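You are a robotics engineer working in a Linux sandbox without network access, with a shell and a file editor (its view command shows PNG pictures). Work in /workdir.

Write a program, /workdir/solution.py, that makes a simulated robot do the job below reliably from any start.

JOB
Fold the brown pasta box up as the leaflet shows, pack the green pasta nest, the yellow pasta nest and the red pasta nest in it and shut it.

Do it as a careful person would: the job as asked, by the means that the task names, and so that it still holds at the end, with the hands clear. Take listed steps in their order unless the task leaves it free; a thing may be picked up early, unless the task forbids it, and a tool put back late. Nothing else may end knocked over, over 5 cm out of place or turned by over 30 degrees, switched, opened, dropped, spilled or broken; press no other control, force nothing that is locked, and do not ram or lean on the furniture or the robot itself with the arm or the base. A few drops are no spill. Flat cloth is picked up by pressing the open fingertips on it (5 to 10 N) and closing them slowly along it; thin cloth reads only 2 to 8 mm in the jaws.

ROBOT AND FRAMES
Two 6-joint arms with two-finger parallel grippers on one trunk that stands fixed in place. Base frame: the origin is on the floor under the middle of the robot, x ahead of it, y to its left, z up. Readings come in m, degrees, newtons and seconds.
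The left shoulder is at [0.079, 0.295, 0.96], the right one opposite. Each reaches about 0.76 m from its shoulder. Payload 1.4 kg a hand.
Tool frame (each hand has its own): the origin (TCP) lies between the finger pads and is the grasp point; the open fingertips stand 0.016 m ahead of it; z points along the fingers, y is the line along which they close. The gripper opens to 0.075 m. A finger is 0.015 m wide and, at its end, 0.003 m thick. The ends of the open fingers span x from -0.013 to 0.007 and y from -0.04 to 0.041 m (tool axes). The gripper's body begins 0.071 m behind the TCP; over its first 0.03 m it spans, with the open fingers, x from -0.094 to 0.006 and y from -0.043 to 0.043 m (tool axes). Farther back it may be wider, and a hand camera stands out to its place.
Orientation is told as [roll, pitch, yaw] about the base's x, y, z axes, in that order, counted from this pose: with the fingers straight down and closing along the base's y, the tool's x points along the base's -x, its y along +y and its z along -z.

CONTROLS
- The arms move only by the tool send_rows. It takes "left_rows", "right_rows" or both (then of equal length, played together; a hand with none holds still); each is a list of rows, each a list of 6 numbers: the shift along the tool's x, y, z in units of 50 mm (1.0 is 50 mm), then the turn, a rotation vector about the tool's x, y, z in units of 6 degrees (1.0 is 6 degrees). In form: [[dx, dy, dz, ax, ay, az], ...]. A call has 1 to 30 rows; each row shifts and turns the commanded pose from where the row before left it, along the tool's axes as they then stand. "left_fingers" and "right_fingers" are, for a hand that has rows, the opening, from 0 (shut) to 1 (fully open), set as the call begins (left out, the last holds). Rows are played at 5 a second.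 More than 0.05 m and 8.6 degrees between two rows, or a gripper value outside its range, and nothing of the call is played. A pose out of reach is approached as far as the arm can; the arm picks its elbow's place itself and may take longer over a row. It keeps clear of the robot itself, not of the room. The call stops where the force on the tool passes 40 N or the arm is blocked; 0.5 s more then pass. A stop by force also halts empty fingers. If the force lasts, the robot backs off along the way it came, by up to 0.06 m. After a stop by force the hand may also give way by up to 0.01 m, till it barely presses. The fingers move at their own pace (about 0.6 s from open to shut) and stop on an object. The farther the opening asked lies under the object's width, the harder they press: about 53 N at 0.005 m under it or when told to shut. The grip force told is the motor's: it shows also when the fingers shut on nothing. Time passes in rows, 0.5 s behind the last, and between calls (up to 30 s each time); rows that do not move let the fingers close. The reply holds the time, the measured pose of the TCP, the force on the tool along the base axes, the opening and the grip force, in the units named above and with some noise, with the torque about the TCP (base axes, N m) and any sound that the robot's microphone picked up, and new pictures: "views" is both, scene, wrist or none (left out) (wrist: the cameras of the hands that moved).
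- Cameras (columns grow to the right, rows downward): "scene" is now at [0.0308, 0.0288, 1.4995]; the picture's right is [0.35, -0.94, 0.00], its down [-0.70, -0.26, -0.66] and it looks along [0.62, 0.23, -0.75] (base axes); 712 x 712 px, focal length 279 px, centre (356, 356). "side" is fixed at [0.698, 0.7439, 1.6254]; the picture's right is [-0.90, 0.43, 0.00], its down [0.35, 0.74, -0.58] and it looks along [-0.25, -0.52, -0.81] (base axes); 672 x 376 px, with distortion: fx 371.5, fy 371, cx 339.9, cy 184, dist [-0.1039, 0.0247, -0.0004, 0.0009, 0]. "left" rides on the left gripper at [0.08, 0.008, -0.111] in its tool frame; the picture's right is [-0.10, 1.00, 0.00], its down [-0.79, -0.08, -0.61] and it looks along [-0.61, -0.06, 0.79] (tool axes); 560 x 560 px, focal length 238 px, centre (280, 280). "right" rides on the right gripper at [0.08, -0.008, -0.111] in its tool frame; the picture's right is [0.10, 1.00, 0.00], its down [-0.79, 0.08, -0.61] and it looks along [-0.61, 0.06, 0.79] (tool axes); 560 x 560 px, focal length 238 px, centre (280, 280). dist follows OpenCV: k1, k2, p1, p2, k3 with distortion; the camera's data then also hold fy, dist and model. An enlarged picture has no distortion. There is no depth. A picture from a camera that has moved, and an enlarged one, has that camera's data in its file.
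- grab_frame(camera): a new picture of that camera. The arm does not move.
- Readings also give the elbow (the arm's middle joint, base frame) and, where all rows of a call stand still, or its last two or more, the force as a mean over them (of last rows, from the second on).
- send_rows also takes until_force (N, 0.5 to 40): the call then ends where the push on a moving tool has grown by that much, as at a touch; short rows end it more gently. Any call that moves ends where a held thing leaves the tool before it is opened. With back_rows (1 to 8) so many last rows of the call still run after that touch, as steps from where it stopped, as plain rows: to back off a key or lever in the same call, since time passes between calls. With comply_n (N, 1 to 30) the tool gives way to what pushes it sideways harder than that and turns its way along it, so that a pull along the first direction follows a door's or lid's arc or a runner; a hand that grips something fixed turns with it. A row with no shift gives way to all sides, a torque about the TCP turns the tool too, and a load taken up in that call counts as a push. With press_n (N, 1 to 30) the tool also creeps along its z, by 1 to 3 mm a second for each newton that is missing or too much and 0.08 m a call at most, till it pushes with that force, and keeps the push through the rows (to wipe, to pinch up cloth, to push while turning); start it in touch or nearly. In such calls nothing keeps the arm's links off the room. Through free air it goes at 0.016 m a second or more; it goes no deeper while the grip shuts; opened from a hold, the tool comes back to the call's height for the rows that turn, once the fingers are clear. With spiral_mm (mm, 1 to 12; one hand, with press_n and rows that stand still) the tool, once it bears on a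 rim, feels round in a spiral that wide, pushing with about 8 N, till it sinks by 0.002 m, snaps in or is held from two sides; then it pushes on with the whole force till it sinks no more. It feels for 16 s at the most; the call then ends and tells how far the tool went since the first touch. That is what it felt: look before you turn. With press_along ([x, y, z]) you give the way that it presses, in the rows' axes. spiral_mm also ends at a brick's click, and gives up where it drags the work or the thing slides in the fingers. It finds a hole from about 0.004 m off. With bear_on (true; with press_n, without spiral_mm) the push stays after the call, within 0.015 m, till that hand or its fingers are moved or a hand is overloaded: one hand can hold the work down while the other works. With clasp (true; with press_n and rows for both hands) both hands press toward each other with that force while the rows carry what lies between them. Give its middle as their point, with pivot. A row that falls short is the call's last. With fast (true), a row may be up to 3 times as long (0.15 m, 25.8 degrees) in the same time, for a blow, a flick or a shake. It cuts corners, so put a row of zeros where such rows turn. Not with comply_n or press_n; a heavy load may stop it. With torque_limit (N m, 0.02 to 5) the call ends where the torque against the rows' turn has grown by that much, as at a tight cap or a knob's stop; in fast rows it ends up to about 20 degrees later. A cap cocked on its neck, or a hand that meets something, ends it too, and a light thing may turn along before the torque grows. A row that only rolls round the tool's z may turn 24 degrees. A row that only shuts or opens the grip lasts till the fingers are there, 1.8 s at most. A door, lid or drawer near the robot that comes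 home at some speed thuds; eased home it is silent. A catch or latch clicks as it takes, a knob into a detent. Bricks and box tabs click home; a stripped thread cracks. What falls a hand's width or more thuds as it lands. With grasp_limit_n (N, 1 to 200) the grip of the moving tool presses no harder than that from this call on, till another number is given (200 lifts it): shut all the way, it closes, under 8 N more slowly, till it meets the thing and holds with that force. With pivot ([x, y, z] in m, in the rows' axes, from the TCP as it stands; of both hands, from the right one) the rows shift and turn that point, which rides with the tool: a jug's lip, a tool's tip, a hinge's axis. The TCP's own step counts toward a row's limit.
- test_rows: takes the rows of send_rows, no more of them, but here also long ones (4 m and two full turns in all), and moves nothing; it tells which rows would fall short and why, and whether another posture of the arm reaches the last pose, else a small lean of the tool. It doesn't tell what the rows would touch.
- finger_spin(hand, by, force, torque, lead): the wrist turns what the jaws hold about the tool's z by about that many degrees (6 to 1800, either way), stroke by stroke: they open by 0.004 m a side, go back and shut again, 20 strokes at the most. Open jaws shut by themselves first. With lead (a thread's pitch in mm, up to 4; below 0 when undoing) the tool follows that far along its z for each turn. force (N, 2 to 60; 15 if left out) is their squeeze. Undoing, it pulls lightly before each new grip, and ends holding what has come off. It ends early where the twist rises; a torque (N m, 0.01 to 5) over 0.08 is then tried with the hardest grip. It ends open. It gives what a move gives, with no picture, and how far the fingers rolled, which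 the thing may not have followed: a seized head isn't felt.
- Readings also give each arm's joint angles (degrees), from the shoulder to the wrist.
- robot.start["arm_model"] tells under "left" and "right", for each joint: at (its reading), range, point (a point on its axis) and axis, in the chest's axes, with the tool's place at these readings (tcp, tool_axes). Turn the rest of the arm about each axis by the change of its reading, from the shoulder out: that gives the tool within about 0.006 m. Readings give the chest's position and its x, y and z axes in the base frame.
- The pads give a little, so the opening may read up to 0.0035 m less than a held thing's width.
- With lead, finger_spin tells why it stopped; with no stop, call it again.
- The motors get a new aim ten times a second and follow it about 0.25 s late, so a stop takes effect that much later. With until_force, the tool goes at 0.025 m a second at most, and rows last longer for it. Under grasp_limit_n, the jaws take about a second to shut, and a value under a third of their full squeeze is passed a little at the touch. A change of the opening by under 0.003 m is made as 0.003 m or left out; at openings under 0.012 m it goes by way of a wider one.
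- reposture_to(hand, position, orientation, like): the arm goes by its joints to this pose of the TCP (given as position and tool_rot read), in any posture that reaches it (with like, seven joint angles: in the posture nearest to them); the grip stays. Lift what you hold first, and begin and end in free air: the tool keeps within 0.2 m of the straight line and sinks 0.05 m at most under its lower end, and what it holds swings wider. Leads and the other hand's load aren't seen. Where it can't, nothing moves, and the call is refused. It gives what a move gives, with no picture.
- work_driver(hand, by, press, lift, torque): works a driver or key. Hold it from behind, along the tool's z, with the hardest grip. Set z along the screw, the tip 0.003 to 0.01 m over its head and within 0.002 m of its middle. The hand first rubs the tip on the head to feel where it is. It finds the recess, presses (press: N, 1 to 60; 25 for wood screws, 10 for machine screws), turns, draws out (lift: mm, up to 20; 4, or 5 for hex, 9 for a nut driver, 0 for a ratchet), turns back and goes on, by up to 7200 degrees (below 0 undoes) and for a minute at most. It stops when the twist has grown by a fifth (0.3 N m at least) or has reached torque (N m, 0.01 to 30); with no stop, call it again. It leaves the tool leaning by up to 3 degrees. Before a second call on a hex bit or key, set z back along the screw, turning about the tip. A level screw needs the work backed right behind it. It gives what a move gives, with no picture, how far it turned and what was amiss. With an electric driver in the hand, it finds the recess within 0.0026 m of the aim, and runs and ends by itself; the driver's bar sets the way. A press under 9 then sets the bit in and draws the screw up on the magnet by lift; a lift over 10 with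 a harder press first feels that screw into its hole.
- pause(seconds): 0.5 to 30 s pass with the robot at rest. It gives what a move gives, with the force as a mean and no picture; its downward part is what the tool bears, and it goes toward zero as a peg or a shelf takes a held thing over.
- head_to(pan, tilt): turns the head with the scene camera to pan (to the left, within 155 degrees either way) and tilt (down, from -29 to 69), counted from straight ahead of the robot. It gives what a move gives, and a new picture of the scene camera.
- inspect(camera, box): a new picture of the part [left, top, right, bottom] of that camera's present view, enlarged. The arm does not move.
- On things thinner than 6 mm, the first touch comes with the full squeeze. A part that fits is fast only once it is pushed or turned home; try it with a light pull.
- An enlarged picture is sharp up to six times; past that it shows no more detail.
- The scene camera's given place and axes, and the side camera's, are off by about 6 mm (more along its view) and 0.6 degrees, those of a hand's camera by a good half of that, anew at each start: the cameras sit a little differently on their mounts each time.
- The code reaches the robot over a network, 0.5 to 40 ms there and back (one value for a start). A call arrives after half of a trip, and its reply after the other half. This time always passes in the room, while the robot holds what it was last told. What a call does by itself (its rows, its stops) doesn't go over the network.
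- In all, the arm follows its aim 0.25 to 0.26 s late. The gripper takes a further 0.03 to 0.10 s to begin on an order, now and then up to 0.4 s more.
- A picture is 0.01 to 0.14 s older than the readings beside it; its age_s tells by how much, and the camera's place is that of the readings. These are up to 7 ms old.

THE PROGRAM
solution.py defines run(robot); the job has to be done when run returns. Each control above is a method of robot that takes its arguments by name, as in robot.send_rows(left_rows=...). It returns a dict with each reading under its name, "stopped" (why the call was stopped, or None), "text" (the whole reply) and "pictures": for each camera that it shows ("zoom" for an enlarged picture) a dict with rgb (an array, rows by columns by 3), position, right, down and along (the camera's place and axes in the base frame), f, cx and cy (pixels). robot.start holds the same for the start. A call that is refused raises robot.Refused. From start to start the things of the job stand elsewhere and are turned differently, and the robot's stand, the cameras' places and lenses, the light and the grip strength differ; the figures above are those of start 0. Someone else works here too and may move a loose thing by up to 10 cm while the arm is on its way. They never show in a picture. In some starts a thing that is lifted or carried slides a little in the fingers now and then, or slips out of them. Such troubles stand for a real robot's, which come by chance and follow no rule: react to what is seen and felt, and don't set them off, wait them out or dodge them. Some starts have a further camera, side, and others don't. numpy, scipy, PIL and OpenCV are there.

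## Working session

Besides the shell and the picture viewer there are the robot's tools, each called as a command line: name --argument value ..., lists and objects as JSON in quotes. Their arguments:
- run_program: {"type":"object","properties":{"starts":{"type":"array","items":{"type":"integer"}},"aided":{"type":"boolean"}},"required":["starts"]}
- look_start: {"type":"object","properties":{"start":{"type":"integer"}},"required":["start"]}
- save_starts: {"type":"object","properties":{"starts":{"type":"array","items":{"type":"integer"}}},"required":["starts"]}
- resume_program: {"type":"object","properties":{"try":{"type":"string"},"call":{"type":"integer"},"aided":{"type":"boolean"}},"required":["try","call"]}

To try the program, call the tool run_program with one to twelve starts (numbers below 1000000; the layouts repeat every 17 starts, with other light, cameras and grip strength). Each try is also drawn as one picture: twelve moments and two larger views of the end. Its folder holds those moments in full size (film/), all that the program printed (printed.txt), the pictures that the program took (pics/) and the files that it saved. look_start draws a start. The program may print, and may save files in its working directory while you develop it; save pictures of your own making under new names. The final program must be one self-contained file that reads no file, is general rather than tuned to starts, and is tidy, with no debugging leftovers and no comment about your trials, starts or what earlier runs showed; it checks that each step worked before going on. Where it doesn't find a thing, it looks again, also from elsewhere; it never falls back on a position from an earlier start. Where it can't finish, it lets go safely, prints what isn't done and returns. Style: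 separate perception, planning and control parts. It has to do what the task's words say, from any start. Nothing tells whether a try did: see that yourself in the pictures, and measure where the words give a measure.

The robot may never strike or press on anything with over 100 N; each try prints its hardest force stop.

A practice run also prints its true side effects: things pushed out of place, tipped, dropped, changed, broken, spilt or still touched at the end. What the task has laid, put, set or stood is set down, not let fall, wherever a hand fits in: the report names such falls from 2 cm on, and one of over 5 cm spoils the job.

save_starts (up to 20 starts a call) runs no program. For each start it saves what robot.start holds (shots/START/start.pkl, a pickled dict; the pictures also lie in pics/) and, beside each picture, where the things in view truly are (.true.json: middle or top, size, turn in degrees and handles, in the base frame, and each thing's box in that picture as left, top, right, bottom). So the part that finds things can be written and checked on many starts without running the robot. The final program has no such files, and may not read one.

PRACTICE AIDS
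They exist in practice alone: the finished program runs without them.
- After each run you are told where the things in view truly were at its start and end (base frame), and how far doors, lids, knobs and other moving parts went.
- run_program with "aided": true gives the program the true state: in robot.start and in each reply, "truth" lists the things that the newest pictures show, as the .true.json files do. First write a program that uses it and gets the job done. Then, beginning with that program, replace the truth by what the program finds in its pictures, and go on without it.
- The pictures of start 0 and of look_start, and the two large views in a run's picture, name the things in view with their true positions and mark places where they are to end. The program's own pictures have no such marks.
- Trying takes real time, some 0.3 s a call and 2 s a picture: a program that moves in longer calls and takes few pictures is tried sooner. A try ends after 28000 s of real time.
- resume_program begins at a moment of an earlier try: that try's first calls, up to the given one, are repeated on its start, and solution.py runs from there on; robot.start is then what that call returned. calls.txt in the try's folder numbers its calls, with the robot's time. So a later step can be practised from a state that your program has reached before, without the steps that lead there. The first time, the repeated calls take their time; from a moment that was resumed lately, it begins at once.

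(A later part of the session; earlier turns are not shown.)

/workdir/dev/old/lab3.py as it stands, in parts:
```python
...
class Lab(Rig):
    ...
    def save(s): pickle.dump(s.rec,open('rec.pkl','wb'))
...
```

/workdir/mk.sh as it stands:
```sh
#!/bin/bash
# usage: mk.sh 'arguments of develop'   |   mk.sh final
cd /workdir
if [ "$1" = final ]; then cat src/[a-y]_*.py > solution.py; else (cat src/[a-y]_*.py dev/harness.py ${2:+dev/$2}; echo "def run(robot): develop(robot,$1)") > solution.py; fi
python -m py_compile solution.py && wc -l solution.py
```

run_program --starts '[133,121,135,127,119,122,123,134]' --aided false

```text
start 133: the program ran to its end; ended at 1304 s after 625 calls; force stops 0; side effects: none; picture: runs/086_start133/film.png
truly, at the start (base frame, m): brown pasta box middle [0.286, 0.175, 0.751], turned 45.0 degrees; green pasta nest middle [0.429, -0.101, 0.771], turned -59.0 degrees; brown pasta box inside top [0.285, 0.176, 0.753], turned 45.0 degrees; yellow pasta nest middle [0.506, -0.055, 0.771], turned -9.0 degrees; red pasta nest middle [0.583, -0.008, 0.771], turned 41.0 degrees; brown pasta box right side middle [0.368, 0.257, 0.751], turned to 0.0 degrees (shut 90.0, open 0.0); brown pasta box right front ear middle [0.44, 0.184, 0.751], turned to -0.0 degrees (shut 90.0, open 0.0); brown pasta box front wall middle [0.357, 0.104, 0.751], turned to -0.0 degrees (shut 90.0, open 0.0); brown pasta box right back ear middle [0.297, 0.327, 0.751], turned to 0.0 degrees (shut 90.0, open 0.0); brown pasta box back wall middle [0.215, 0.246, 0.751], turned to -0.0 degrees (shut 90.0, open 0.0); brown pasta box wall top middle [0.377, 0.084, 0.751], turned to -0.0 degrees (shut 90.0, open 0.0); brown pasta box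 inner wall middle [0.396, 0.065, 0.751], turned to 0.0 degrees (shut 90.0, open 0.0); brown pasta box left side middle [0.204, 0.093, 0.751], turned to 0.0 degrees (shut 90.0, open 0.0); brown pasta box left front ear middle [0.277, 0.021, 0.751], turned to -0.0 degrees (shut 90.0, open 0.0); brown pasta box left back ear middle [0.134, 0.164, 0.751], turned to 0.0 degrees (shut 90.0, open 0.0); brown pasta box right lid wing middle [0.22, 0.39, 0.751], turned to 0.0 degrees (shut 90.0, open 0.0)
truly, at the end (base frame, m): brown pasta box middle [0.487, 0.143, 0.751], turned 35.0 degrees; green pasta nest middle [0.535, 0.154, 0.765], turned -71.0 degrees; brown pasta box inside top [0.486, 0.144, 0.753], turned 35.0 degrees; yellow pasta nest middle [0.463, 0.172, 0.765], turned -21.0 degrees; red pasta nest middle [0.457, 0.1, 0.765], turned 29.0 degrees; box leaflet middle [0.381, 0.572, 0.883], turned -40.0 degrees; brown pasta box back wall middle [0.443, 0.207, 0.776], turned to 87.4 degrees (shut 90.0, open 0.0); brown pasta box left back ear middle [0.392, 0.167, 0.776], turned to 89.4 degrees (shut 90.0, open 0.0); brown pasta box right back ear middle [0.498, 0.24, 0.776], turned to 89.4 degrees (shut 90.0, open 0.0); brown pasta box lid middle [0.483, 0.149, 0.798], turned to 93.9 degrees (shut 90.0, open 0.0); brown pasta box left lid wing middle [0.412, 0.097, 0.779], turned to 90.0 degrees (shut 90.0, open 0.0); brown pasta box right lid wing middle [0.555, 0.196, 0.779], turned to 91.0 degrees (shut 90.0, open 0.0); brown pasta box left side middle [0.411, 0.091, 0.776], turned to 89.6 degrees (shut 90.0, open 0.0); brown pasta box right side middle [0.562, 0.195, 0.776], turned to 89.6 degrees (shut 90.0, open 0.0); brown pasta box wall top middle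 [0.528, 0.082, 0.8], turned to 80.8 degrees (shut 90.0, open 0.0)
truly, parts that move: brown pasta box right side turns from 90 (shut) to 0 (open) degrees: 0 at the start, 0 to 136.3 on the way, 89.6 at the end; brown pasta box right front ear turns from 90 (shut) to 0 (open) degrees: -0 at the start, -3.6 to 132.6 on the way, 89.6 at the end; brown pasta box front wall turns from 90 (shut) to 0 (open) degrees: -0 at the start, -0 to 94.3 on the way, 89.5 at the end; brown pasta box right back ear turns from 90 (shut) to 0 (open) degrees: 0 at the start, -3.6 to 152.3 on the way, 89.4 at the end; brown pasta box back wall turns from 90 (shut) to 0 (open) degrees: -0 at the start, -0.1 to 90.6 on the way, 87.4 at the end; brown pasta box wall top turns from 90 (shut) to 0 (open) degrees: -0 at the start, -0 to 98.3 on the way, 80.8 at the end; brown pasta box inner wall turns from 90 (shut) to 0 (open) degrees: 0 at the start, -0.9 to 109.2 on the way, 98.3 at the end; brown pasta box left side turns from 90 (shut) to 0 (open) degrees: 0 at the start, 0 to 135.6 on the way, 89.6 at the end
The nests are packed and the box is shut.

start 121: the program ran to its end; ended at 1106 s after 551 calls; force stops 0; side effects: none; picture: runs/086_start121/film.png
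truly, at the start (base frame, m): brown pasta box middle [0.322, 0.14, 0.751], turned 45.0 degrees; green pasta nest middle [0.501, -0.154, 0.771], turned -46.0 degrees; brown pasta box inside top [0.32, 0.141, 0.753], turned 45.0 degrees; yellow pasta nest middle [0.566, -0.092, 0.771], turned 4.0 degrees; red pasta nest middle [0.631, -0.03, 0.771], turned 54.0 degrees; brown pasta box right side middle [0.403, 0.221, 0.751], turned to 0.0 degrees (shut 90.0, open 0.0); brown pasta box back wall middle [0.25, 0.211, 0.751], turned to -0.0 degrees (shut 90.0, open 0.0); brown pasta box right back ear middle [0.332, 0.292, 0.751], turned to 0.0 degrees (shut 90.0, open 0.0); brown pasta box front wall middle [0.393, 0.068, 0.751], turned to -0.0 degrees (shut 90.0, open 0.0); brown pasta box right front ear middle [0.476, 0.149, 0.751], turned to -0.0 degrees (shut 90.0, open 0.0); brown pasta box wall top middle [0.412, 0.049, 0.751], turned to -0.0 degrees (shut 90.0, open 0.0); brown pasta box left side middle [0.24, 0.058, 0.751], turned to 0.0 degrees (shut 90.0, open 0.0); brown pasta box inner wall middle [0.431, 0.03, 0.751], turned to 0.0 degrees (shut 90.0, open 0.0); brown pasta box lid middle [0.183, 0.278, 0.751], turned to 0.0 degrees (shut 90.0, open 0.0); brown pasta box left back ear middle [0.169, 0.129, 0.751], turned to 0.0 degrees (shut 90.0, open 0.0); brown pasta box right lid wing middle [0.255, 0.355, 0.751], turned to 0.0 degrees (shut 90.0, open 0.0)
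truly, at the end (base frame, m): brown pasta box middle [0.472, 0.072, 0.751], turned 34.0 degrees; green pasta nest middle [0.519, 0.086, 0.765], turned -61.0 degrees; brown pasta box inside top [0.471, 0.073, 0.753], turned 34.0 degrees; yellow pasta nest middle [0.442, 0.031, 0.765], turned -10.0 degrees; red pasta nest middle [0.452, 0.104, 0.765], turned 44.0 degrees; box leaflet middle [0.425, 0.497, 0.883], turned -39.0 degrees; brown pasta box back wall middle [0.429, 0.137, 0.776], turned to 87.7 degrees (shut 90.0, open 0.0); brown pasta box right back ear middle [0.485, 0.168, 0.776], turned to 91.0 degrees (shut 90.0, open 0.0); brown pasta box left back ear middle [0.377, 0.097, 0.776], turned to 91.0 degrees (shut 90.0, open 0.0); brown pasta box lid middle [0.468, 0.078, 0.796], turned to 94.9 degrees (shut 90.0, open 0.0); brown pasta box right lid wing middle [0.541, 0.124, 0.778], turned to 89.9 degrees (shut 90.0, open 0.0); brown pasta box right side middle [0.548, 0.122, 0.776], turned to 89.7 degrees (shut 90.0, open 0.0)
truly, parts that move: brown pasta box right side turns from 90 (shut) to 0 (open) degrees: 0 at the start, 0 to 134.8 on the way, 89.7 at the end; brown pasta box back wall turns from 90 (shut) to 0 (open) degrees: -0 at the start, -0.3 to 90.6 on the way, 87.7 at the end; brown pasta box right back ear turns from 90 (shut) to 0 (open) degrees: 0 at the start, -1 to 155 on the way, 91 at the end; brown pasta box front wall turns from 90 (shut) to 0 (open) degrees: -0 at the start, -0 to 94.1 on the way, 89.5 at the end; brown pasta box right front ear turns from 90 (shut) to 0 (open) degrees: -0 at the start, -1 to 134.1 on the way, 89.6 at the end; brown pasta box wall top turns from 90 (shut) to 0 (open) degrees: -0 at the start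, -0 to 98.8 on the way, 80.5 at the end; brown pasta box left side turns from 90 (shut) to 0 (open) degrees: 0 at the start, 0 to 136.1 on the way, 89.3 at the end; brown pasta box inner wall turns from 90 (shut) to 0 (open) degrees: 0 at the start, -0.8 to 109.5 on the way, 98.5 at the end
The nests are packed and the box is shut.

start 135: the program ran to its end; ended at 1171 s after 563 calls; force stops 0; side effects: none; picture: runs/086_start135/film.png
truly, at the start (base frame, m): brown pasta box middle [0.428, 0.175, 0.751], turned 45.0 degrees; green pasta nest middle [0.596, -0.133, 0.771], turned -42.0 degrees; brown pasta box inside top [0.426, 0.176, 0.753], turned 45.0 degrees; yellow pasta nest middle [0.657, -0.066, 0.771], turned 8.0 degrees; red pasta nest middle [0.717, 0.001, 0.771], turned 58.0 degrees; brown pasta box back wall middle [0.356, 0.246, 0.751], turned to -0.0 degrees (shut 90.0, open 0.0); brown pasta box left back ear middle [0.275, 0.164, 0.751], turned to 0.0 degrees (shut 90.0, open 0.0); brown pasta box lid middle [0.289, 0.314, 0.751], turned to 0.0 degrees (shut 90.0, open 0.0); brown pasta box left side middle [0.346, 0.093, 0.751], turned to 0.0 degrees (shut 90.0, open 0.0); brown pasta box left lid wing middle [0.212, 0.241, 0.751], turned to 0.0 degrees (shut 90.0, open 0.0); brown pasta box right back ear middle [0.438, 0.327, 0.751], turned to 0.0 degrees (shut 90.0, open 0.0); brown pasta box right side middle [0.509, 0.257, 0.751], turned to 0.0 degrees (shut 90.0, open 0.0); brown pasta box right lid wing middle [0.361, 0.39, 0.751], turned to 0.0 degrees (shut 90.0, open 0.0); brown pasta box front wall middle [0.499, 0.104, 0.751], turned to -0.0 degrees (shut 90.0, open 0.0); brown pasta box lid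 flap middle [0.224, 0.378, 0.751], turned to 0.0 degrees (shut 90.0, open 0.0); brown pasta box left front ear middle [0.418, 0.021, 0.751], turned to -0.0 degrees (shut 90.0, open 0.0)
truly, at the end (base frame, m): brown pasta box middle [0.486, 0.07, 0.751], turned 45.0 degrees; green pasta nest middle [0.461, 0.026, 0.765], turned -56.0 degrees; brown pasta box inside top [0.484, 0.071, 0.753], turned 45.0 degrees; yellow pasta nest middle [0.458, 0.097, 0.765], turned 29.0 degrees; red pasta nest middle [0.528, 0.09, 0.765], turned 40.0 degrees; box leaflet middle [0.523, 0.543, 0.883], turned -41.0 degrees; brown pasta box right back ear middle [0.48, 0.167, 0.776], turned to 90.4 degrees (shut 90.0, open 0.0); brown pasta box back wall middle [0.431, 0.125, 0.776], turned to 87.6 degrees (shut 90.0, open 0.0); brown pasta box left back ear middle [0.388, 0.077, 0.776], turned to 90.4 degrees (shut 90.0, open 0.0); brown pasta box lid middle [0.481, 0.075, 0.796], turned to 95.0 degrees (shut 90.0, open 0.0); brown pasta box right lid wing middle [0.544, 0.134, 0.778], turned to 89.8 degrees (shut 90.0, open 0.0); brown pasta box right side middle [0.551, 0.134, 0.776], turned to 89.7 degrees (shut 90.0, open 0.0)
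truly, parts that move: brown pasta box back wall turns from 90 (shut) to 0 (open) degrees: -0 at the start, -0.3 to 90.6 on the way, 87.6 at the end; brown pasta box left back ear turns from 90 (shut) to 0 (open) degrees: 0 at the start, -3 to 155.9 on the way, 90.4 at the end; brown pasta box lid turns from 90 (shut) to 0 (open) degrees: 0 at the start, 0 to 95 on the way, 95 at the end; brown pasta box left side turns from 90 (shut) to 0 (open) degrees: 0 at the start, 0 to 136 on the way, 89.6 at the end; brown pasta box left lid wing turns from 90 (shut) to 0 (open) degrees: 0 at the start, 0 to 165.4 on the way, 95.6 at the end; brown pasta box right back ear turns from 90 (shut) to 0 (open) degrees: 0 at the start, -3.4 to 155.7 on the way, 90.4 at the end; brown pasta box right side turns from 90 (shut) to 0 (open) degrees: 0 at the start, 0 to 136.2 on the way, 89.7 at the end; brown pasta box right lid wing turns from 90 (shut) to 0 (open) degrees: 0 at the start, 0 to 156.7 on the way, 89.8 at the end
The nests are packed and the box is shut.

start 127: the program ran to its end; ended at 1391 s after 639 calls; force stops 0; side effects: none; picture: runs/086_start127/film.png
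truly, at the start (base frame, m): brown pasta box middle [0.428, 0.033, 0.751], turned 45.0 degrees; green pasta nest middle [0.547, -0.277, 0.771], turned -42.0 degrees; brown pasta box inside top [0.426, 0.035, 0.753], turned 45.0 degrees; yellow pasta nest middle [0.607, -0.21, 0.771], turned 8.0 degrees; red pasta nest middle [0.668, -0.144, 0.771], turned 58.0 degrees; brown pasta box back wall middle [0.356, 0.105, 0.751], turned to -0.0 degrees (shut 90.0, open 0.0); brown pasta box left back ear middle [0.275, 0.023, 0.751], turned to 0.0 degrees (shut 90.0, open 0.0); brown pasta box lid middle [0.289, 0.172, 0.751], turned to 0.0 degrees (shut 90.0, open 0.0); brown pasta box left lid wing middle [0.212, 0.1, 0.751], turned to 0.0 degrees (shut 90.0, open 0.0); brown pasta box left front ear middle [0.418, -0.121, 0.751], turned to -0.0 degrees (shut 90.0, open 0.0); brown pasta box left side middle [0.346, -0.048, 0.751], turned to 0.0 degrees (shut 90.0, open 0.0); brown pasta box right back ear middle [0.438, 0.186, 0.751], turned to 0.0 degrees (shut 90.0, open 0.0); brown pasta box right lid wing middle [0.361, 0.249, 0.751], turned to 0.0 degrees (shut 90.0, open 0.0); brown pasta box lid flap middle [0.224, 0.237, 0.751], turned to 0.0 degrees (shut 90.0, open 0.0); brown pasta box right side middle [0.509, 0.115, 0.751], turned to 0.0 degrees (shut 90.0, open 0.0); brown pasta box front wall middle [0.499, -0.038, 0.751], turned to -0.0 degrees (shut 90.0, open 0.0)
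truly, at the end (base frame, m): brown pasta box middle [0.477, 0.033, 0.751], turned 41.0 degrees; green pasta nest middle [0.517, 0.046, 0.765], turned -47.0 degrees; brown pasta box inside top [0.476, 0.034, 0.753], turned 41.0 degrees; yellow pasta nest middle [0.453, -0.014, 0.765], turned 9.0 degrees; red pasta nest middle [0.451, 0.061, 0.765], turned 51.0 degrees; box leaflet middle [0.588, 0.386, 0.883], turned -58.0 degrees; brown pasta box right back ear middle [0.477, 0.131, 0.776], turned to 89.9 degrees (shut 90.0, open 0.0); brown pasta box back wall middle [0.426, 0.091, 0.776], turned to 87.5 degrees (shut 90.0, open 0.0); pasta board middle [0.607, -0.21, 0.754], turned -42.0 degrees; brown pasta box left front ear middle [0.479, -0.063, 0.776], turned to 89.6 degrees (shut 90.0, open 0.0); brown pasta box left back ear middle [0.38, 0.045, 0.776], turned to 89.7 degrees (shut 90.0, open 0.0)
truly, parts that move: brown pasta box back wall turns from 90 (shut) to 0 (open) degrees: -0 at the start, -0.1 to 90.6 on the way, 87.5 at the end; brown pasta box left back ear turns from 90 (shut) to 0 (open) degrees: 0 at the start, -2.8 to 167.6 on the way, 89.7 at the end; brown pasta box lid turns from 90 (shut) to 0 (open) degrees: 0 at the start, -2.3 to 95.1 on the way, 93.4 at the end; brown pasta box left lid wing turns from 90 (shut) to 0 (open) degrees: 0 at the start, 0 to 172 on the way, 100.1 at the end; brown pasta box left front ear turns from 90 (shut) to 0 (open) degrees: -0 at the start, -2.8 to 139.4 on the way, 89.6 at the end; brown pasta box left side turns from 90 (shut) to 0 (open) degrees: 0 at the start, 0 to 135.9 on the way, 89.4 at the end; brown pasta box right back ear turns from 90 (shut) to 0 (open) degrees: 0 at the start,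 -5 to 151.9 on the way, 89.9 at the end; brown pasta box right lid wing turns from 90 (shut) to 0 (open) degrees: 0 at the start, 0 to 156.8 on the way, 90.3 at the end
The nests are packed and the box is shut.

start 119: the program ran to its end; ended at 1165 s after 562 calls; force stops 0; side effects: none; picture: runs/086_start119/film.png
truly, at the start (base frame, m): brown pasta box middle [0.428, 0.175, 0.751], turned 45.0 degrees; green pasta nest middle [0.567, -0.109, 0.771], turned -49.0 degrees; brown pasta box inside top [0.426, 0.176, 0.753], turned 45.0 degrees; yellow pasta nest middle [0.636, -0.05, 0.771], turned 1.0 degrees; red pasta nest middle [0.704, 0.008, 0.771], turned 51.0 degrees; brown pasta box back wall middle [0.356, 0.246, 0.751], turned to -0.0 degrees (shut 90.0, open 0.0); brown pasta box left back ear middle [0.275, 0.164, 0.751], turned to 0.0 degrees (shut 90.0, open 0.0); brown pasta box lid middle [0.289, 0.314, 0.751], turned to 0.0 degrees (shut 90.0, open 0.0); brown pasta box right back ear middle [0.438, 0.328, 0.751], turned to 0.0 degrees (shut 90.0, open 0.0); brown pasta box left side middle [0.346, 0.093, 0.751], turned to 0.0 degrees (shut 90.0, open 0.0); brown pasta box right side middle [0.509, 0.257, 0.751], turned to 0.0 degrees (shut 90.0, open 0.0); brown pasta box left lid wing middle [0.212, 0.241, 0.751], turned to 0.0 degrees (shut 90.0, open 0.0); brown pasta box right lid wing middle [0.361, 0.39, 0.751], turned to 0.0 degrees (shut 90.0, open 0.0); brown pasta box front wall middle [0.499, 0.104, 0.751], turned to -0.0 degrees (shut 90.0, open 0.0); brown pasta box lid flap middle [0.224, 0.378, 0.751], turned to 0.0 degrees (shut 90.0, open 0.0); brown pasta box wall top middle [0.518, 0.084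, 0.751], turned to -0.0 degrees (shut 90.0, open 0.0)
truly, at the end (base frame, m): brown pasta box middle [0.498, 0.119, 0.751], turned 44.0 degrees; green pasta nest middle [0.474, 0.072, 0.765], turned -65.0 degrees; brown pasta box inside top [0.497, 0.12, 0.753], turned 44.0 degrees; yellow pasta nest middle [0.471, 0.147, 0.765], turned -14.0 degrees; red pasta nest middle [0.541, 0.14, 0.765], turned 62.0 degrees; box leaflet middle [0.534, 0.576, 0.883], turned -62.0 degrees; brown pasta box right back ear middle [0.494, 0.217, 0.776], turned to 89.5 degrees (shut 90.0, open 0.0); brown pasta box back wall middle [0.445, 0.175, 0.776], turned to 87.6 degrees (shut 90.0, open 0.0); brown pasta box left back ear middle [0.401, 0.128, 0.776], turned to 90.0 degrees (shut 90.0, open 0.0); brown pasta box lid middle [0.493, 0.124, 0.796], turned to 95.1 degrees (shut 90.0, open 0.0); brown pasta box right lid wing middle [0.558, 0.182, 0.778], turned to 90.0 degrees (shut 90.0, open 0.0); brown pasta box right side middle [0.564, 0.182, 0.776], turned to 89.7 degrees (shut 90.0, open 0.0); brown pasta box left lid wing middle [0.432, 0.063, 0.778], turned to 92.9 degrees (shut 90.0, open 0.0)
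truly, parts that move: brown pasta box back wall turns from 90 (shut) to 0 (open) degrees: -0 at the start, -0.2 to 90.6 on the way, 87.6 at the end; brown pasta box left back ear turns from 90 (shut) to 0 (open) degrees: 0 at the start, -2.2 to 160.1 on the way, 90 at the end; brown pasta box lid turns from 90 (shut) to 0 (open) degrees: 0 at the start, 0 to 95.1 on the way, 95.1 at the end; brown pasta box right back ear turns from 90 (shut) to 0 (open) degrees: 0 at the start, -6.6 to 154 on the way, 89.5 at the end; brown pasta box left side turns from 90 (shut) to 0 (open) degrees: 0 at the start, 0 to 135.5 on the way, 89.5 at the end; brown pasta box right side turns from 90 (shut) to 0 (open) degrees: 0 at the start, 0 to 137.7 on the way, 89.7 at the end; brown pasta box left lid wing turns from 90 (shut) to 0 (open) degrees: 0 at the start, 0 to 161.9 on the way, 92.9 at the end; brown pasta box right lid wing turns from 90 (shut) to 0 (open) degrees: 0 at the start, 0 to 157.2 on the way, 90 at the end
The nests are packed and the box is shut.

start 122: the program ran to its end; ended at 1391 s after 849 calls; force stops 0; side effects: none; picture: runs/086_start122/film.png
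truly, at the start (base frame, m): brown pasta box middle [0.476, 0.171, 0.751], turned 0.0 degrees; green pasta nest middle [0.352, -0.139, 0.771], turned -95.0 degrees; brown pasta box inside top [0.476, 0.173, 0.753], turned 0.0 degrees; yellow pasta nest middle [0.442, -0.148, 0.771], turned -45.0 degrees; red pasta nest middle [0.531, -0.156, 0.771], turned 5.0 degrees; brown pasta box left front ear middle [0.36, 0.069, 0.751], turned to -0.0 degrees (shut 90.0, open 0.0); brown pasta box left side middle [0.36, 0.171, 0.751], turned to 0.0 degrees (shut 90.0, open 0.0); brown pasta box left back ear middle [0.361, 0.271, 0.751], turned to 0.0 degrees (shut 90.0, open 0.0); brown pasta box front wall middle [0.476, 0.07, 0.751], turned to -0.0 degrees (shut 90.0, open 0.0); brown pasta box wall top middle [0.476, 0.043, 0.751], turned to -0.0 degrees (shut 90.0, open 0.0); brown pasta box inner wall middle [0.476, 0.016, 0.751], turned to 0.0 degrees (shut 90.0, open 0.0); brown pasta box back wall middle [0.476, 0.272, 0.751], turned to -0.0 degrees (shut 90.0, open 0.0); brown pasta box left lid wing middle [0.371, 0.371, 0.751], turned to 0.0 degrees (shut 90.0, open 0.0); brown pasta box right front ear middle [0.592, 0.069, 0.751], turned to -0.0 degrees (shut 90.0, open 0.0); brown pasta box right side middle [0.592, 0.171, 0.751], turned to 0.0 degrees (shut 90.0, open 0.0); pasta board middle [0.442, -0.148, 0.754], turned -95.0 degrees
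truly, at the end (base frame, m): brown pasta box middle [0.48, 0.128, 0.752], turned 7.0 degrees; green pasta nest middle [0.352, -0.139, 0.771], turned -95.0 degrees; brown pasta box inside top [0.48, 0.13, 0.753], turned 7.0 degrees; yellow pasta nest middle [0.442, -0.148, 0.771], turned -45.0 degrees; red pasta nest middle [0.531, -0.156, 0.771], turned 5.0 degrees; brown pasta box left lid wing middle [0.351, 0.313, 0.752], turned to 0.1 degrees (shut 90.0, open 0.0); brown pasta box lid flap middle [0.445, 0.413, 0.752], turned to 0.0 degrees (shut 90.0, open 0.0); brown pasta box lid middle [0.456, 0.323, 0.751], turned to 0.0 degrees (shut 90.0, open 0.0); brown pasta box left back ear middle [0.4, 0.19, 0.782], turned to 94.6 degrees (shut 90.0, open 0.0); brown pasta box back wall middle [0.468, 0.228, 0.752], turned to -0.0 degrees (shut 90.0, open 0.0); pasta board middle [0.442, -0.148, 0.754], turned -95.0 degrees; brown pasta box left side middle [0.383, 0.116, 0.775], turned to 74.1 degrees (shut 90.0, open 0.0); brown pasta box right lid wing middle [0.56, 0.339, 0.752], turned to 0.1 degrees (shut 90.0, open 0.0); brown pasta box right back ear middle [0.541, 0.209, 0.78], turned to 90.6 degrees (shut 90.0, open 0.0)
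truly, parts that move: brown pasta box left front ear turns from 90 (shut) to 0 (open) degrees: -0 at the start, -0 to 142.1 on the way, 84.5 at the end; brown pasta box left side turns from 90 (shut) to 0 (open) degrees: 0 at the start, 0 to 129.3 on the way, 74.1 at the end; brown pasta box left back ear turns from 90 (shut) to 0 (open) degrees: 0 at the start, 0 to 164.7 on the way, 94.6 at the end; brown pasta box front wall turns from 90 (shut) to 0 (open) degrees: -0 at the start, -0 to 99.7 on the way, 57.8 at the end; brown pasta box wall top turns from 90 (shut) to 0 (open) degrees: -0 at the start, -0 to 96.6 on the way, 47.5 at the end; brown pasta box inner wall turns from 90 (shut) to 0 (open) degrees: 0 at the start, -1.8 to 14.9 on the way, 1.5 at the end; brown pasta box back wall turns from 90 (shut) to 0 (open) degrees: -0 at the start, -0.1 to 1.8 on the way, -0 at the end; brown pasta box left lid wing turns from 90 (shut) to 0 (open) degrees: 0 at the start, 0 to 0.1 on the way, 0.1 at the end
Stopped, as the tabs do not click home. Not done: the front wall, the back wall, the left wing, the right wing, the flap, raising the lid, packing the green nest, packing the yellow nest, packing the red nest, shutting the lid

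start 123: the program ran to its end; ended at 1178 s after 553 calls; force stops 0; side effects: none; picture: runs/086_start123/film.png
truly, at the start (base frame, m): brown pasta box middle [0.476, 0.171, 0.751], turned 0.0 degrees; green pasta nest middle [0.359, -0.146, 0.771], turned -85.0 degrees; brown pasta box inside top [0.476, 0.173, 0.753], turned 0.0 degrees; yellow pasta nest middle [0.448, -0.137, 0.771], turned -35.0 degrees; red pasta nest middle [0.538, -0.129, 0.771], turned 15.0 degrees; brown pasta box left side middle [0.36, 0.171, 0.751], turned to 0.0 degrees (shut 90.0, open 0.0); brown pasta box left front ear middle [0.36, 0.069, 0.751], turned to -0.0 degrees (shut 90.0, open 0.0); brown pasta box left back ear middle [0.361, 0.272, 0.751], turned to 0.0 degrees (shut 90.0, open 0.0); brown pasta box front wall middle [0.476, 0.071, 0.751], turned to -0.0 degrees (shut 90.0, open 0.0); brown pasta box wall top middle [0.476, 0.043, 0.751], turned to -0.0 degrees (shut 90.0, open 0.0); brown pasta box inner wall middle [0.476, 0.016, 0.751], turned to 0.0 degrees (shut 90.0, open 0.0); brown pasta box back wall middle [0.476, 0.272, 0.751], turned to -0.0 degrees (shut 90.0, open 0.0); brown pasta box left lid wing middle [0.371, 0.371, 0.751], turned to 0.0 degrees (shut 90.0, open 0.0); brown pasta box right side middle [0.592, 0.171, 0.751], turned to 0.0 degrees (shut 90.0, open 0.0); brown pasta box right front ear middle [0.592, 0.069, 0.751], turned to -0.0 degrees (shut 90.0, open 0.0); brown pasta box lid middle [0.476, 0.368, 0.751], turned to 0.0 degrees (shut 90.0, open 0.0)
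truly, at the end (base frame, m): brown pasta box middle [0.502, 0.103, 0.751], turned 33.0 degrees; green pasta nest middle [0.55, 0.117, 0.765], turned -112.0 degrees; brown pasta box inside top [0.501, 0.105, 0.753], turned 33.0 degrees; yellow pasta nest middle [0.473, 0.06, 0.765], turned -62.0 degrees; red pasta nest middle [0.481, 0.132, 0.765], turned -13.0 degrees; brown pasta box back wall middle [0.46, 0.168, 0.776], turned to 87.5 degrees (shut 90.0, open 0.0); brown pasta box right back ear middle [0.516, 0.2, 0.776], turned to 89.4 degrees (shut 90.0, open 0.0); brown pasta box left back ear middle [0.408, 0.129, 0.776], turned to 89.7 degrees (shut 90.0, open 0.0); pasta board middle [0.448, -0.137, 0.754], turned -85.0 degrees; brown pasta box lid middle [0.498, 0.109, 0.798], turned to 94.0 degrees (shut 90.0, open 0.0); brown pasta box right lid wing middle [0.572, 0.154, 0.779], turned to 93.2 degrees (shut 90.0, open 0.0); brown pasta box left lid wing middle [0.427, 0.06, 0.779], turned to 90.5 degrees (shut 90.0, open 0.0); brown pasta box right side middle [0.579, 0.154, 0.776], turned to 89.7 degrees (shut 90.0, open 0.0); brown pasta box left side middle [0.426, 0.053, 0.776], turned to 89.7 degrees (shut 90.0, open 0.0)
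truly, parts that move: brown pasta box left side turns from 90 (shut) to 0 (open) degrees: 0 at the start, 0 to 134.9 on the way, 89.7 at the end; brown pasta box left front ear turns from 90 (shut) to 0 (open) degrees: -0 at the start, -1.3 to 133.1 on the way, 89.6 at the end; brown pasta box left back ear turns from 90 (shut) to 0 (open) degrees: 0 at the start, -1.3 to 165.2 on the way, 89.7 at the end; brown pasta box front wall turns from 90 (shut) to 0 (open) degrees: -0 at the start, -0 to 94.2 on the way, 89.5 at the end; brown pasta box wall top turns from 90 (shut) to 0 (open) degrees: -0 at the start, -0 to 98.3 on the way, 82.1 at the end; brown pasta box inner wall turns from 90 (shut) to 0 (open) degrees: 0 at the start, -0.6 to 109.1 on the way, 97 at the end; brown pasta box back wall turns from 90 (shut) to 0 (open) degrees: -0 at the start, -0.1 to 90.6 on the way, 87.5 at the end; brown pasta box left lid wing turns from 90 (shut) to 0 (open) degrees: 0 at the start, 0 to 157.9 on the way, 90.5 at the end
The nests are packed and the box is shut.

start 134: the program ran to its end; ended at 1179 s after 577 calls; force stops 1, the hardest at 40 N; side effects: none; picture: runs/086_start134/film.png
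truly, at the start (base frame, m): brown pasta box middle [0.476, 0.171, 0.751], turned 0.0 degrees; green pasta nest middle [0.41, -0.125, 0.771], turned -90.0 degrees; brown pasta box inside top [0.476, 0.173, 0.753], turned 0.0 degrees; yellow pasta nest middle [0.5, -0.125, 0.771], turned -40.0 degrees; red pasta nest middle [0.59, -0.125, 0.771], turned 10.0 degrees; brown pasta box left side middle [0.36, 0.171, 0.751], turned to 0.0 degrees (shut 90.0, open 0.0); brown pasta box left front ear middle [0.36, 0.069, 0.751], turned to -0.0 degrees (shut 90.0, open 0.0); brown pasta box left back ear middle [0.361, 0.271, 0.751], turned to 0.0 degrees (shut 90.0, open 0.0); brown pasta box front wall middle [0.476, 0.07, 0.751], turned to -0.0 degrees (shut 90.0, open 0.0); brown pasta box wall top middle [0.476, 0.043, 0.751], turned to -0.0 degrees (shut 90.0, open 0.0); brown pasta box inner wall middle [0.476, 0.016, 0.751], turned to 0.0 degrees (shut 90.0, open 0.0); brown pasta box back wall middle [0.476, 0.272, 0.751], turned to -0.0 degrees (shut 90.0, open 0.0); brown pasta box left lid wing middle [0.371, 0.371, 0.751], turned to 0.0 degrees (shut 90.0, open 0.0); brown pasta box right side middle [0.592, 0.171, 0.751], turned to 0.0 degrees (shut 90.0, open 0.0); brown pasta box right front ear middle [0.592, 0.069, 0.751], turned to -0.0 degrees (shut 90.0, open 0.0); brown pasta box lid middle [0.476, 0.367, 0.751], turned to 0.0 degrees (shut 90.0, open 0.0)
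truly, at the end (base frame, m): brown pasta box middle [0.492, 0.101, 0.751], turned 47.0 degrees; green pasta nest middle [0.534, 0.122, 0.765], turned -104.0 degrees; brown pasta box inside top [0.491, 0.102, 0.753], turned 47.0 degrees; yellow pasta nest middle [0.473, 0.054, 0.765], turned -51.0 degrees; red pasta nest middle [0.465, 0.126, 0.765], turned -1.0 degrees; brown pasta box right back ear middle [0.483, 0.198, 0.776], turned to 90.1 degrees (shut 90.0, open 0.0); brown pasta box back wall middle [0.436, 0.155, 0.776], turned to 87.7 degrees (shut 90.0, open 0.0); brown pasta box left back ear middle [0.394, 0.105, 0.776], turned to 90.1 degrees (shut 90.0, open 0.0); brown pasta box lid middle [0.487, 0.106, 0.796], turned to 94.9 degrees (shut 90.0, open 0.0); brown pasta box right lid wing middle [0.548, 0.167, 0.778], turned to 92.3 degrees (shut 90.0, open 0.0); brown pasta box right side middle [0.555, 0.168, 0.776], turned to 89.7 degrees (shut 90.0, open 0.0); pasta board middle [0.5, -0.125, 0.754], turned -90.0 degrees
truly, parts that move: brown pasta box left side turns from 90 (shut) to 0 (open) degrees: 0 at the start, 0 to 136.2 on the way, 89.2 at the end; brown pasta box left front ear turns from 90 (shut) to 0 (open) degrees: -0 at the start, -3.5 to 134.2 on the way, 89.6 at the end; brown pasta box left back ear turns from 90 (shut) to 0 (open) degrees: 0 at the start, -3.5 to 166.5 on the way, 90.1 at the end; brown pasta box front wall turns from 90 (shut) to 0 (open) degrees: -0 at the start, -0 to 94.1 on the way, 89.5 at the end; brown pasta box wall top turns from 90 (shut) to 0 (open) degrees: -0 at the start, -0 to 98.4 on the way, 80 at the end; brown pasta box inner wall turns from 90 (shut) to 0 (open) degrees: 0 at the start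, -0.4 to 108.2 on the way, 99 at the end; brown pasta box back wall turns from 90 (shut) to 0 (open) degrees: -0 at the start, -0.1 to 90.6 on the way, 87.7 at the end; brown pasta box left lid wing turns from 90 (shut) to 0 (open) degrees: 0 at the start, 0 to 162.2 on the way, 93.4 at the end
The nests are packed and the box is shut.
```

View /workdir/runs/086_start122/film.png

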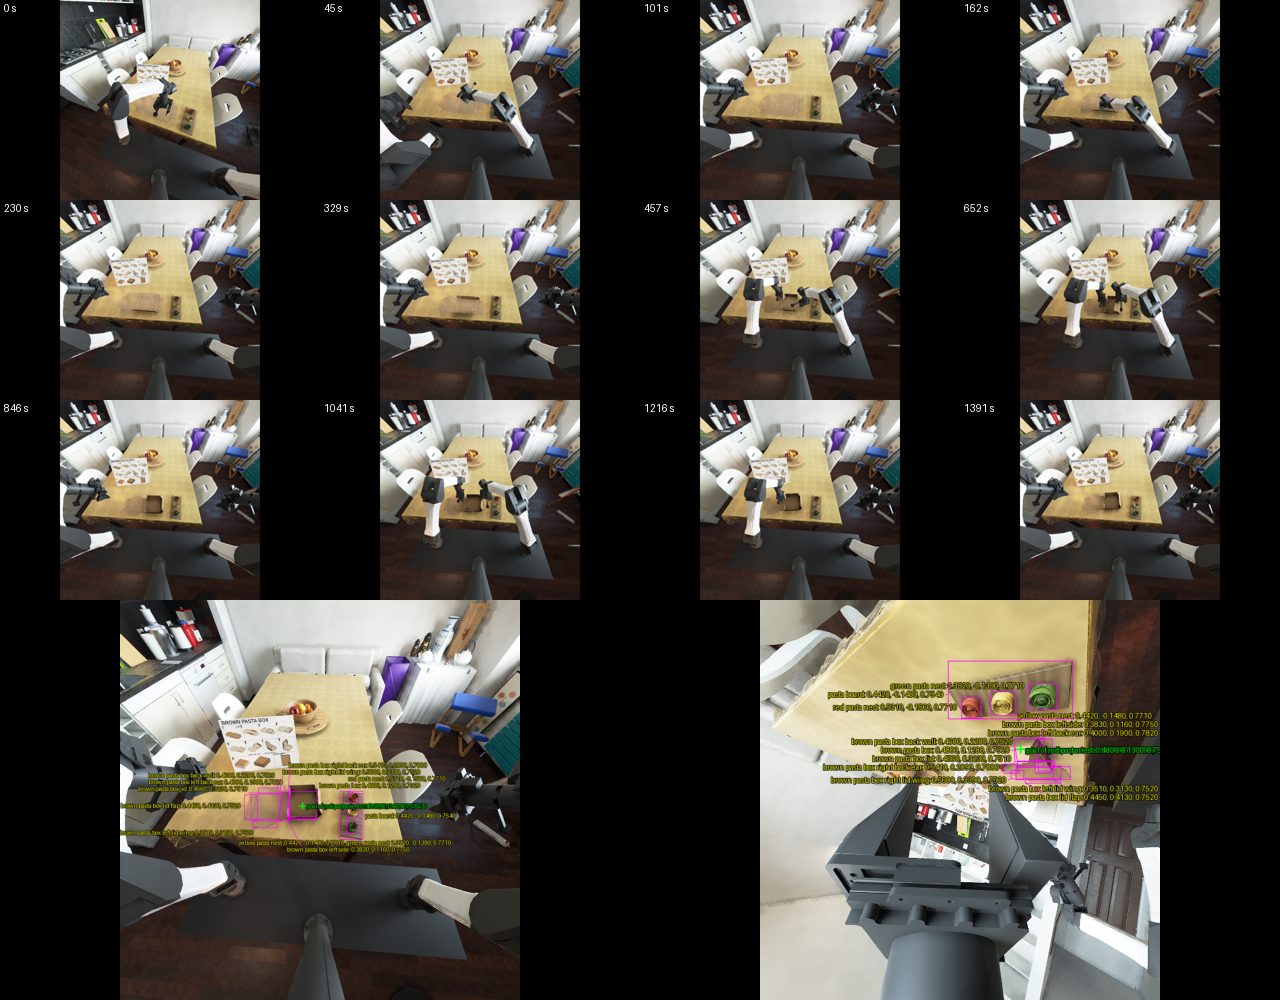

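```bash
cd /workdir; ls runs/086_start122 runs/086_start122/film; ls runs/086_start122/pics | wc -l; sed -n '200,330p' runs/086_start122/calls.txt | cut -c1-150 | awk '{printf "%s | ", $0} NR%2==0{print ""}' | head -20
```

```text
runs/086_start122:
calls.txt
film
film.png
pics
printed.txt
solution.py

runs/086_start122/film:
00_0s.png
01_45s.png
02_101s.png
03_162s.png
04_230s.png
05_329s.png
06_457s.png
07_652s.png
08_846s.png
09_1041s.png
10_1216s.png
11_1391s.png
350
200 432.0 s send_rows | 201 434.8 s send_rows | 
202 434.8 s inspect | 203 435.4 s inspect | 
204 435.7 s inspect | 205 440.6 s send_rows | 
206 440.6 s inspect | 207 442.7 s send_rows | 
208 449.2 s send_rows | 209 450.1 s send_rows | 
210 456.6 s send_rows | 211 457.5 s send_rows | 
212 460.0 s send_rows | 213 462.4 s send_rows | 
214 463.3 s send_rows | 215 467.2 s send_rows | 
216 471.8 s pause | 217 473.7 s send_rows | 
218 474.8 s send_rows | 219 479.1 s send_rows | 
220 479.1 s inspect | 221 479.7 s inspect | 
222 480.0 s inspect | 223 496.2 s send_rows | 
224 496.3 s inspect | 225 497.7 s send_rows | 
226 501.9 s send_rows | 227 503.2 s send_rows | 
228 504.5 s send_rows | 229 505.8 s send_rows | 
230 508.6 s send_rows | 231 508.6 s inspect | 
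232 509.2 s inspect | 233 509.5 s inspect | 
234 513.9 s send_rows | 235 514.0 s inspect | 
236 517.0 s send_rows | 237 520.6 s send_rows | 
238 522.3 s send_rows | 239 524.9 s send_rows | 
```

```bash
cd /workdir && ls runs/086_start122/pics | grep png | tail -60 | tr '\n' ' '; python - <<'EOF'
import glob
from PIL import Image, ImageDraw
fs=sorted(f for f in glob.glob('/workdir/runs/086_start122/pics/*.png') if 'zoom' in f)
print(len(fs), Image.open(fs[-1]).size)
EOF
```

```text
498_zoom.png 506_zoom.png 507_zoom.png 508_zoom.png 510_zoom.png 549_zoom.png 550_zoom.png 551_zoom.png 553_zoom.png 560_zoom.png 561_zoom.png 562_zoom.png 564_zoom.png 603_zoom.png 604_zoom.png 605_zoom.png 607_zoom.png 615_zoom.png 616_zoom.png 617_zoom.png 619_zoom.png 658_zoom.png 659_zoom.png 660_zoom.png 662_zoom.png 669_zoom.png 670_zoom.png 671_zoom.png 673_zoom.png 712_zoom.png 713_zoom.png 714_zoom.png 716_zoom.png 723_zoom.png 724_zoom.png 725_zoom.png 727_zoom.png 766_zoom.png 767_zoom.png 768_zoom.png 770_zoom.png 777_zoom.png 778_zoom.png 779_zoom.png 782_zoom.png 828_zoom.png 829_zoom.png 830_zoom.png 833_zoom.png 840_zoom.png 841_zoom.png 842_zoom.png 844_zoom.png 851_zoom.png 852_zoom.png 853_zoom.png 855_zoom.png 903_zoom.png 904_zoom.png 905_zoom.png 154 (560, 560)
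```

```bash
cd /workdir && python - <<'EOF'
import glob,os
from PIL import Image, ImageDraw
fs=sorted(f for f in glob.glob('/workdir/runs/086_start122/pics/*.png') if 'zoom' in f)
ns=[int(os.path.basename(f)[:3]) for f in fs]
# first of each triple
firsts=[n for n in ns if n+1 in ns and n+2 in ns and n-1 not in ns]
print(firsts)
sel=[n for n in firsts if 230<n<520][:12]
W=420
im=Image.new('RGB',(W*4,W*3))
for i,n in enumerate(sel):
    p=Image.open(f'/workdir/runs/086_start122/pics/{n:03d}_zoom.png').convert('RGB'); p=p.resize((W,W)); ImageDraw.Draw(p).text((5,5),str(n),fill='red'); im.paste(p,(i%4*W,i//4*W))
im.save('/tmp/s122.png')
EOF
./mk.sh 'truth=False,last=7'
```

```text
[57, 87, 107, 125, 136, 156, 177, 189, 207, 226, 238, 257, 269, 289, 301, 318, 329, 341, 384, 396, 439, 451, 494, 506, 549, 560, 603, 615, 658, 669, 712, 723, 766, 777, 828, 840, 851, 903]
2626 solution.py
```

View /tmp/s122.png

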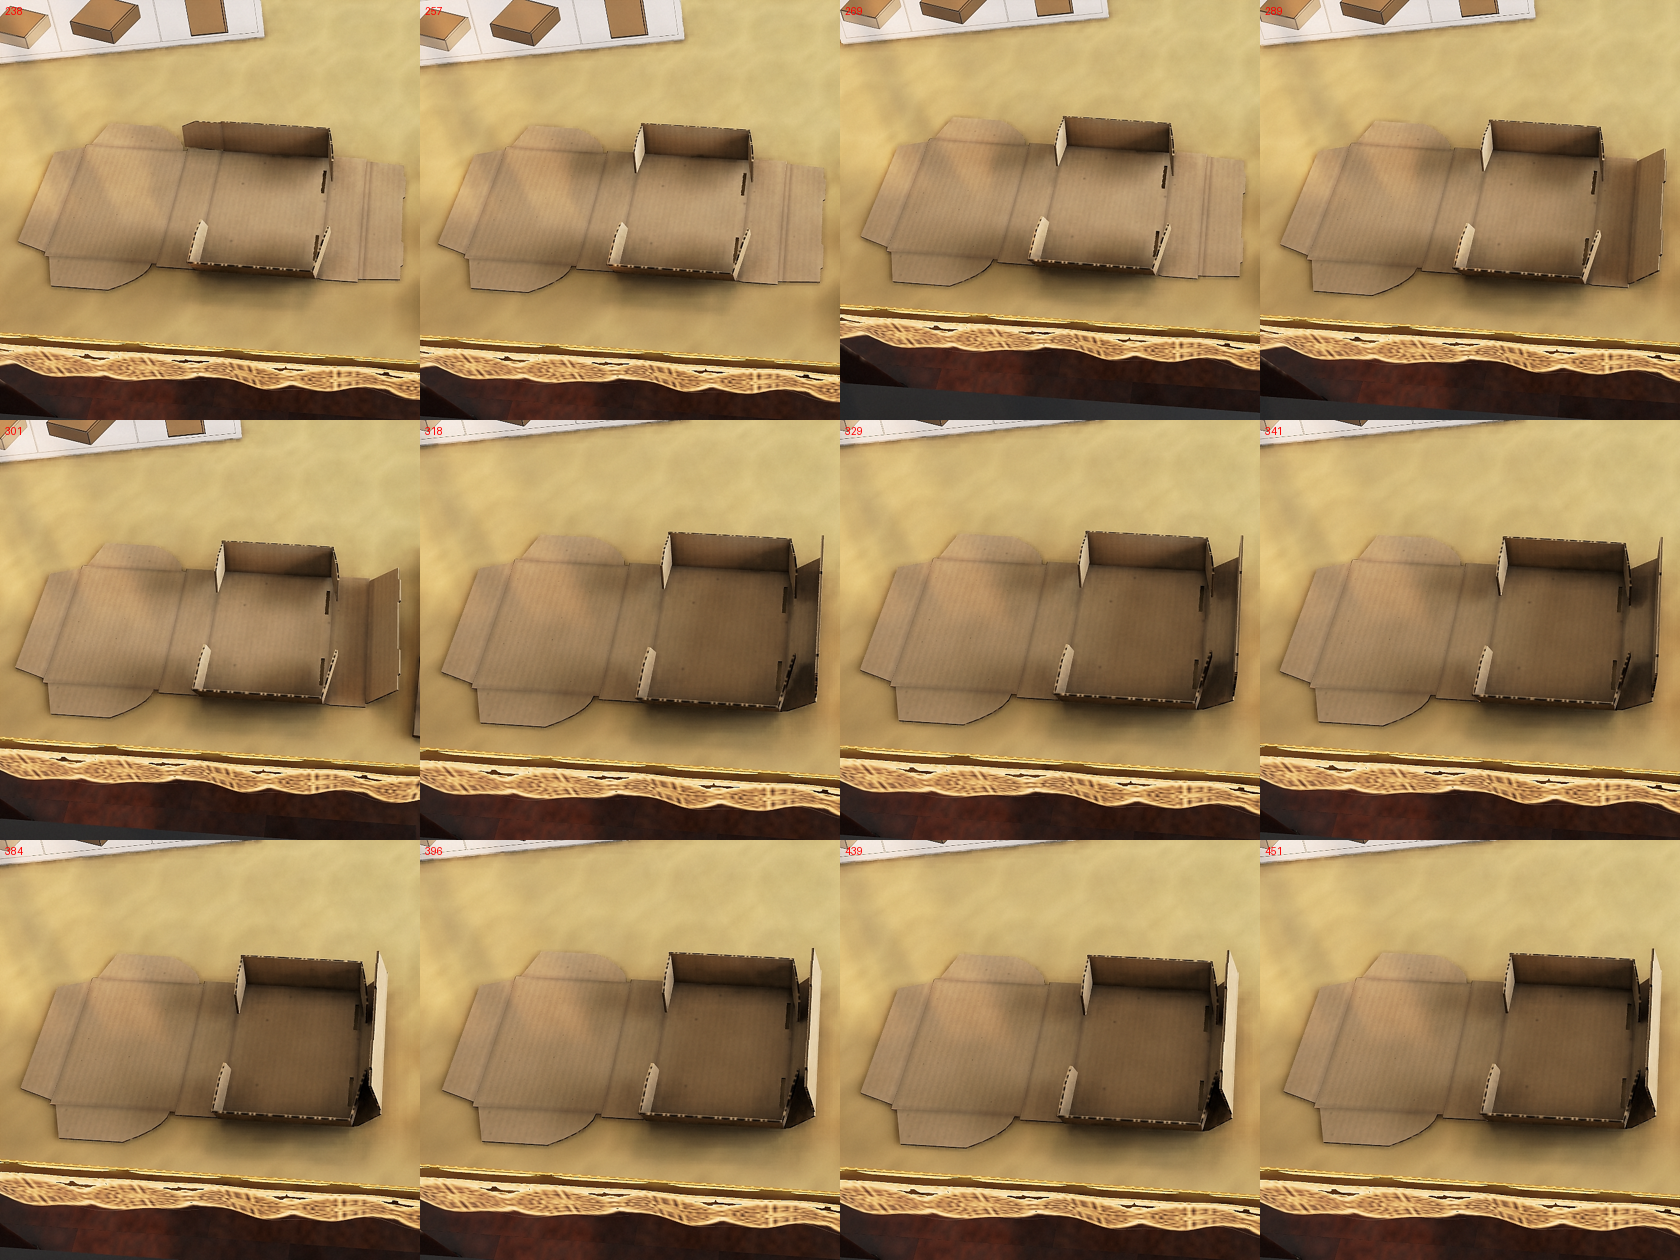

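run_program --starts '[122]' --aided true

```text
start 122: the program ran to its end; ended at 760 s after 377 calls; force stops 0; side effects: none; picture: runs/087_start122/film.png
truly, at the start (base frame, m): brown pasta box middle [0.476, 0.171, 0.751], turned 0.0 degrees; green pasta nest middle [0.352, -0.139, 0.771], turned -95.0 degrees; brown pasta box inside top [0.476, 0.173, 0.753], turned 0.0 degrees; yellow pasta nest middle [0.442, -0.148, 0.771], turned -45.0 degrees; red pasta nest middle [0.531, -0.156, 0.771], turned 5.0 degrees; brown pasta box left front ear middle [0.36, 0.069, 0.751], turned to -0.0 degrees (shut 90.0, open 0.0); brown pasta box left side middle [0.36, 0.171, 0.751], turned to 0.0 degrees (shut 90.0, open 0.0); brown pasta box left back ear middle [0.361, 0.271, 0.751], turned to 0.0 degrees (shut 90.0, open 0.0); brown pasta box front wall middle [0.476, 0.07, 0.751], turned to -0.0 degrees (shut 90.0, open 0.0); brown pasta box wall top middle [0.476, 0.043, 0.751], turned to -0.0 degrees (shut 90.0, open 0.0); brown pasta box inner wall middle [0.476, 0.016, 0.751], turned to 0.0 degrees (shut 90.0, open 0.0); brown pasta box back wall middle [0.476, 0.272, 0.751], turned to -0.0 degrees (shut 90.0, open 0.0); brown pasta box left lid wing middle [0.371, 0.371, 0.751], turned to 0.0 degrees (shut 90.0, open 0.0); brown pasta box right front ear middle [0.592, 0.069, 0.751], turned to -0.0 degrees (shut 90.0, open 0.0); brown pasta box right side middle [0.592, 0.171, 0.751], turned to 0.0 degrees (shut 90.0, open 0.0); pasta board middle [0.442, -0.148, 0.754], turned -95.0 degrees
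truly, at the end (base frame, m): brown pasta box middle [0.438, 0.098, 0.752], turned -1.0 degrees; green pasta nest middle [0.352, -0.139, 0.771], turned -95.0 degrees; brown pasta box inside top [0.438, 0.099, 0.753], turned -1.0 degrees; yellow pasta nest middle [0.442, -0.148, 0.771], turned -45.0 degrees; red pasta nest middle [0.531, -0.156, 0.771], turned 5.0 degrees; brown pasta box left lid wing middle [0.335, 0.298, 0.752], turned to 0.1 degrees (shut 90.0, open 0.0); brown pasta box lid flap middle [0.441, 0.385, 0.752], turned to 0.0 degrees (shut 90.0, open 0.0); brown pasta box lid middle [0.44, 0.294, 0.751], turned to 0.0 degrees (shut 90.0, open 0.0); brown pasta box left back ear middle [0.373, 0.17, 0.776], turned to 93.9 degrees (shut 90.0, open 0.0); brown pasta box back wall middle [0.439, 0.198, 0.752], turned to -0.0 degrees (shut 90.0, open 0.0); brown pasta box right lid wing middle [0.545, 0.296, 0.752], turned to 0.0 degrees (shut 90.0, open 0.0); brown pasta box right back ear middle [0.504, 0.169, 0.776], turned to 91.6 degrees (shut 90.0, open 0.0); brown pasta box left side middle [0.346, 0.099, 0.776], turned to 88.9 degrees (shut 90.0, open 0.0); pasta board middle [0.442, -0.148, 0.754], turned -95.0 degrees
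truly, parts that move: brown pasta box left front ear turns from 90 (shut) to 0 (open) degrees: -0 at the start, -0 to 133.8 on the way, 89.6 at the end; brown pasta box left side turns from 90 (shut) to 0 (open) degrees: 0 at the start, 0 to 133.7 on the way, 88.9 at the end; brown pasta box left back ear turns from 90 (shut) to 0 (open) degrees: 0 at the start, 0 to 162.8 on the way, 93.9 at the end; brown pasta box front wall turns from 90 (shut) to 0 (open) degrees: -0 at the start, -0 to 94.2 on the way, 89.5 at the end; brown pasta box wall top turns from 90 (shut) to 0 (open) degrees: -0 at the start, -0 to 98.3 on the way, 80.9 at the end; brown pasta box inner wall turns from 90 (shut) to 0 (open) degrees: 0 at the start, -0.7 to 110 on the way, 98.1 at the end; brown pasta box back wall turns from 90 (shut) to 0 (open) degrees: -0 at the start, -0.1 to 1.9 on the way, -0 at the end; brown pasta box left lid wing turns from 90 (shut) to 0 (open) degrees: 0 at the start, 0 to 0.1 on the way, 0.1 at the end
```

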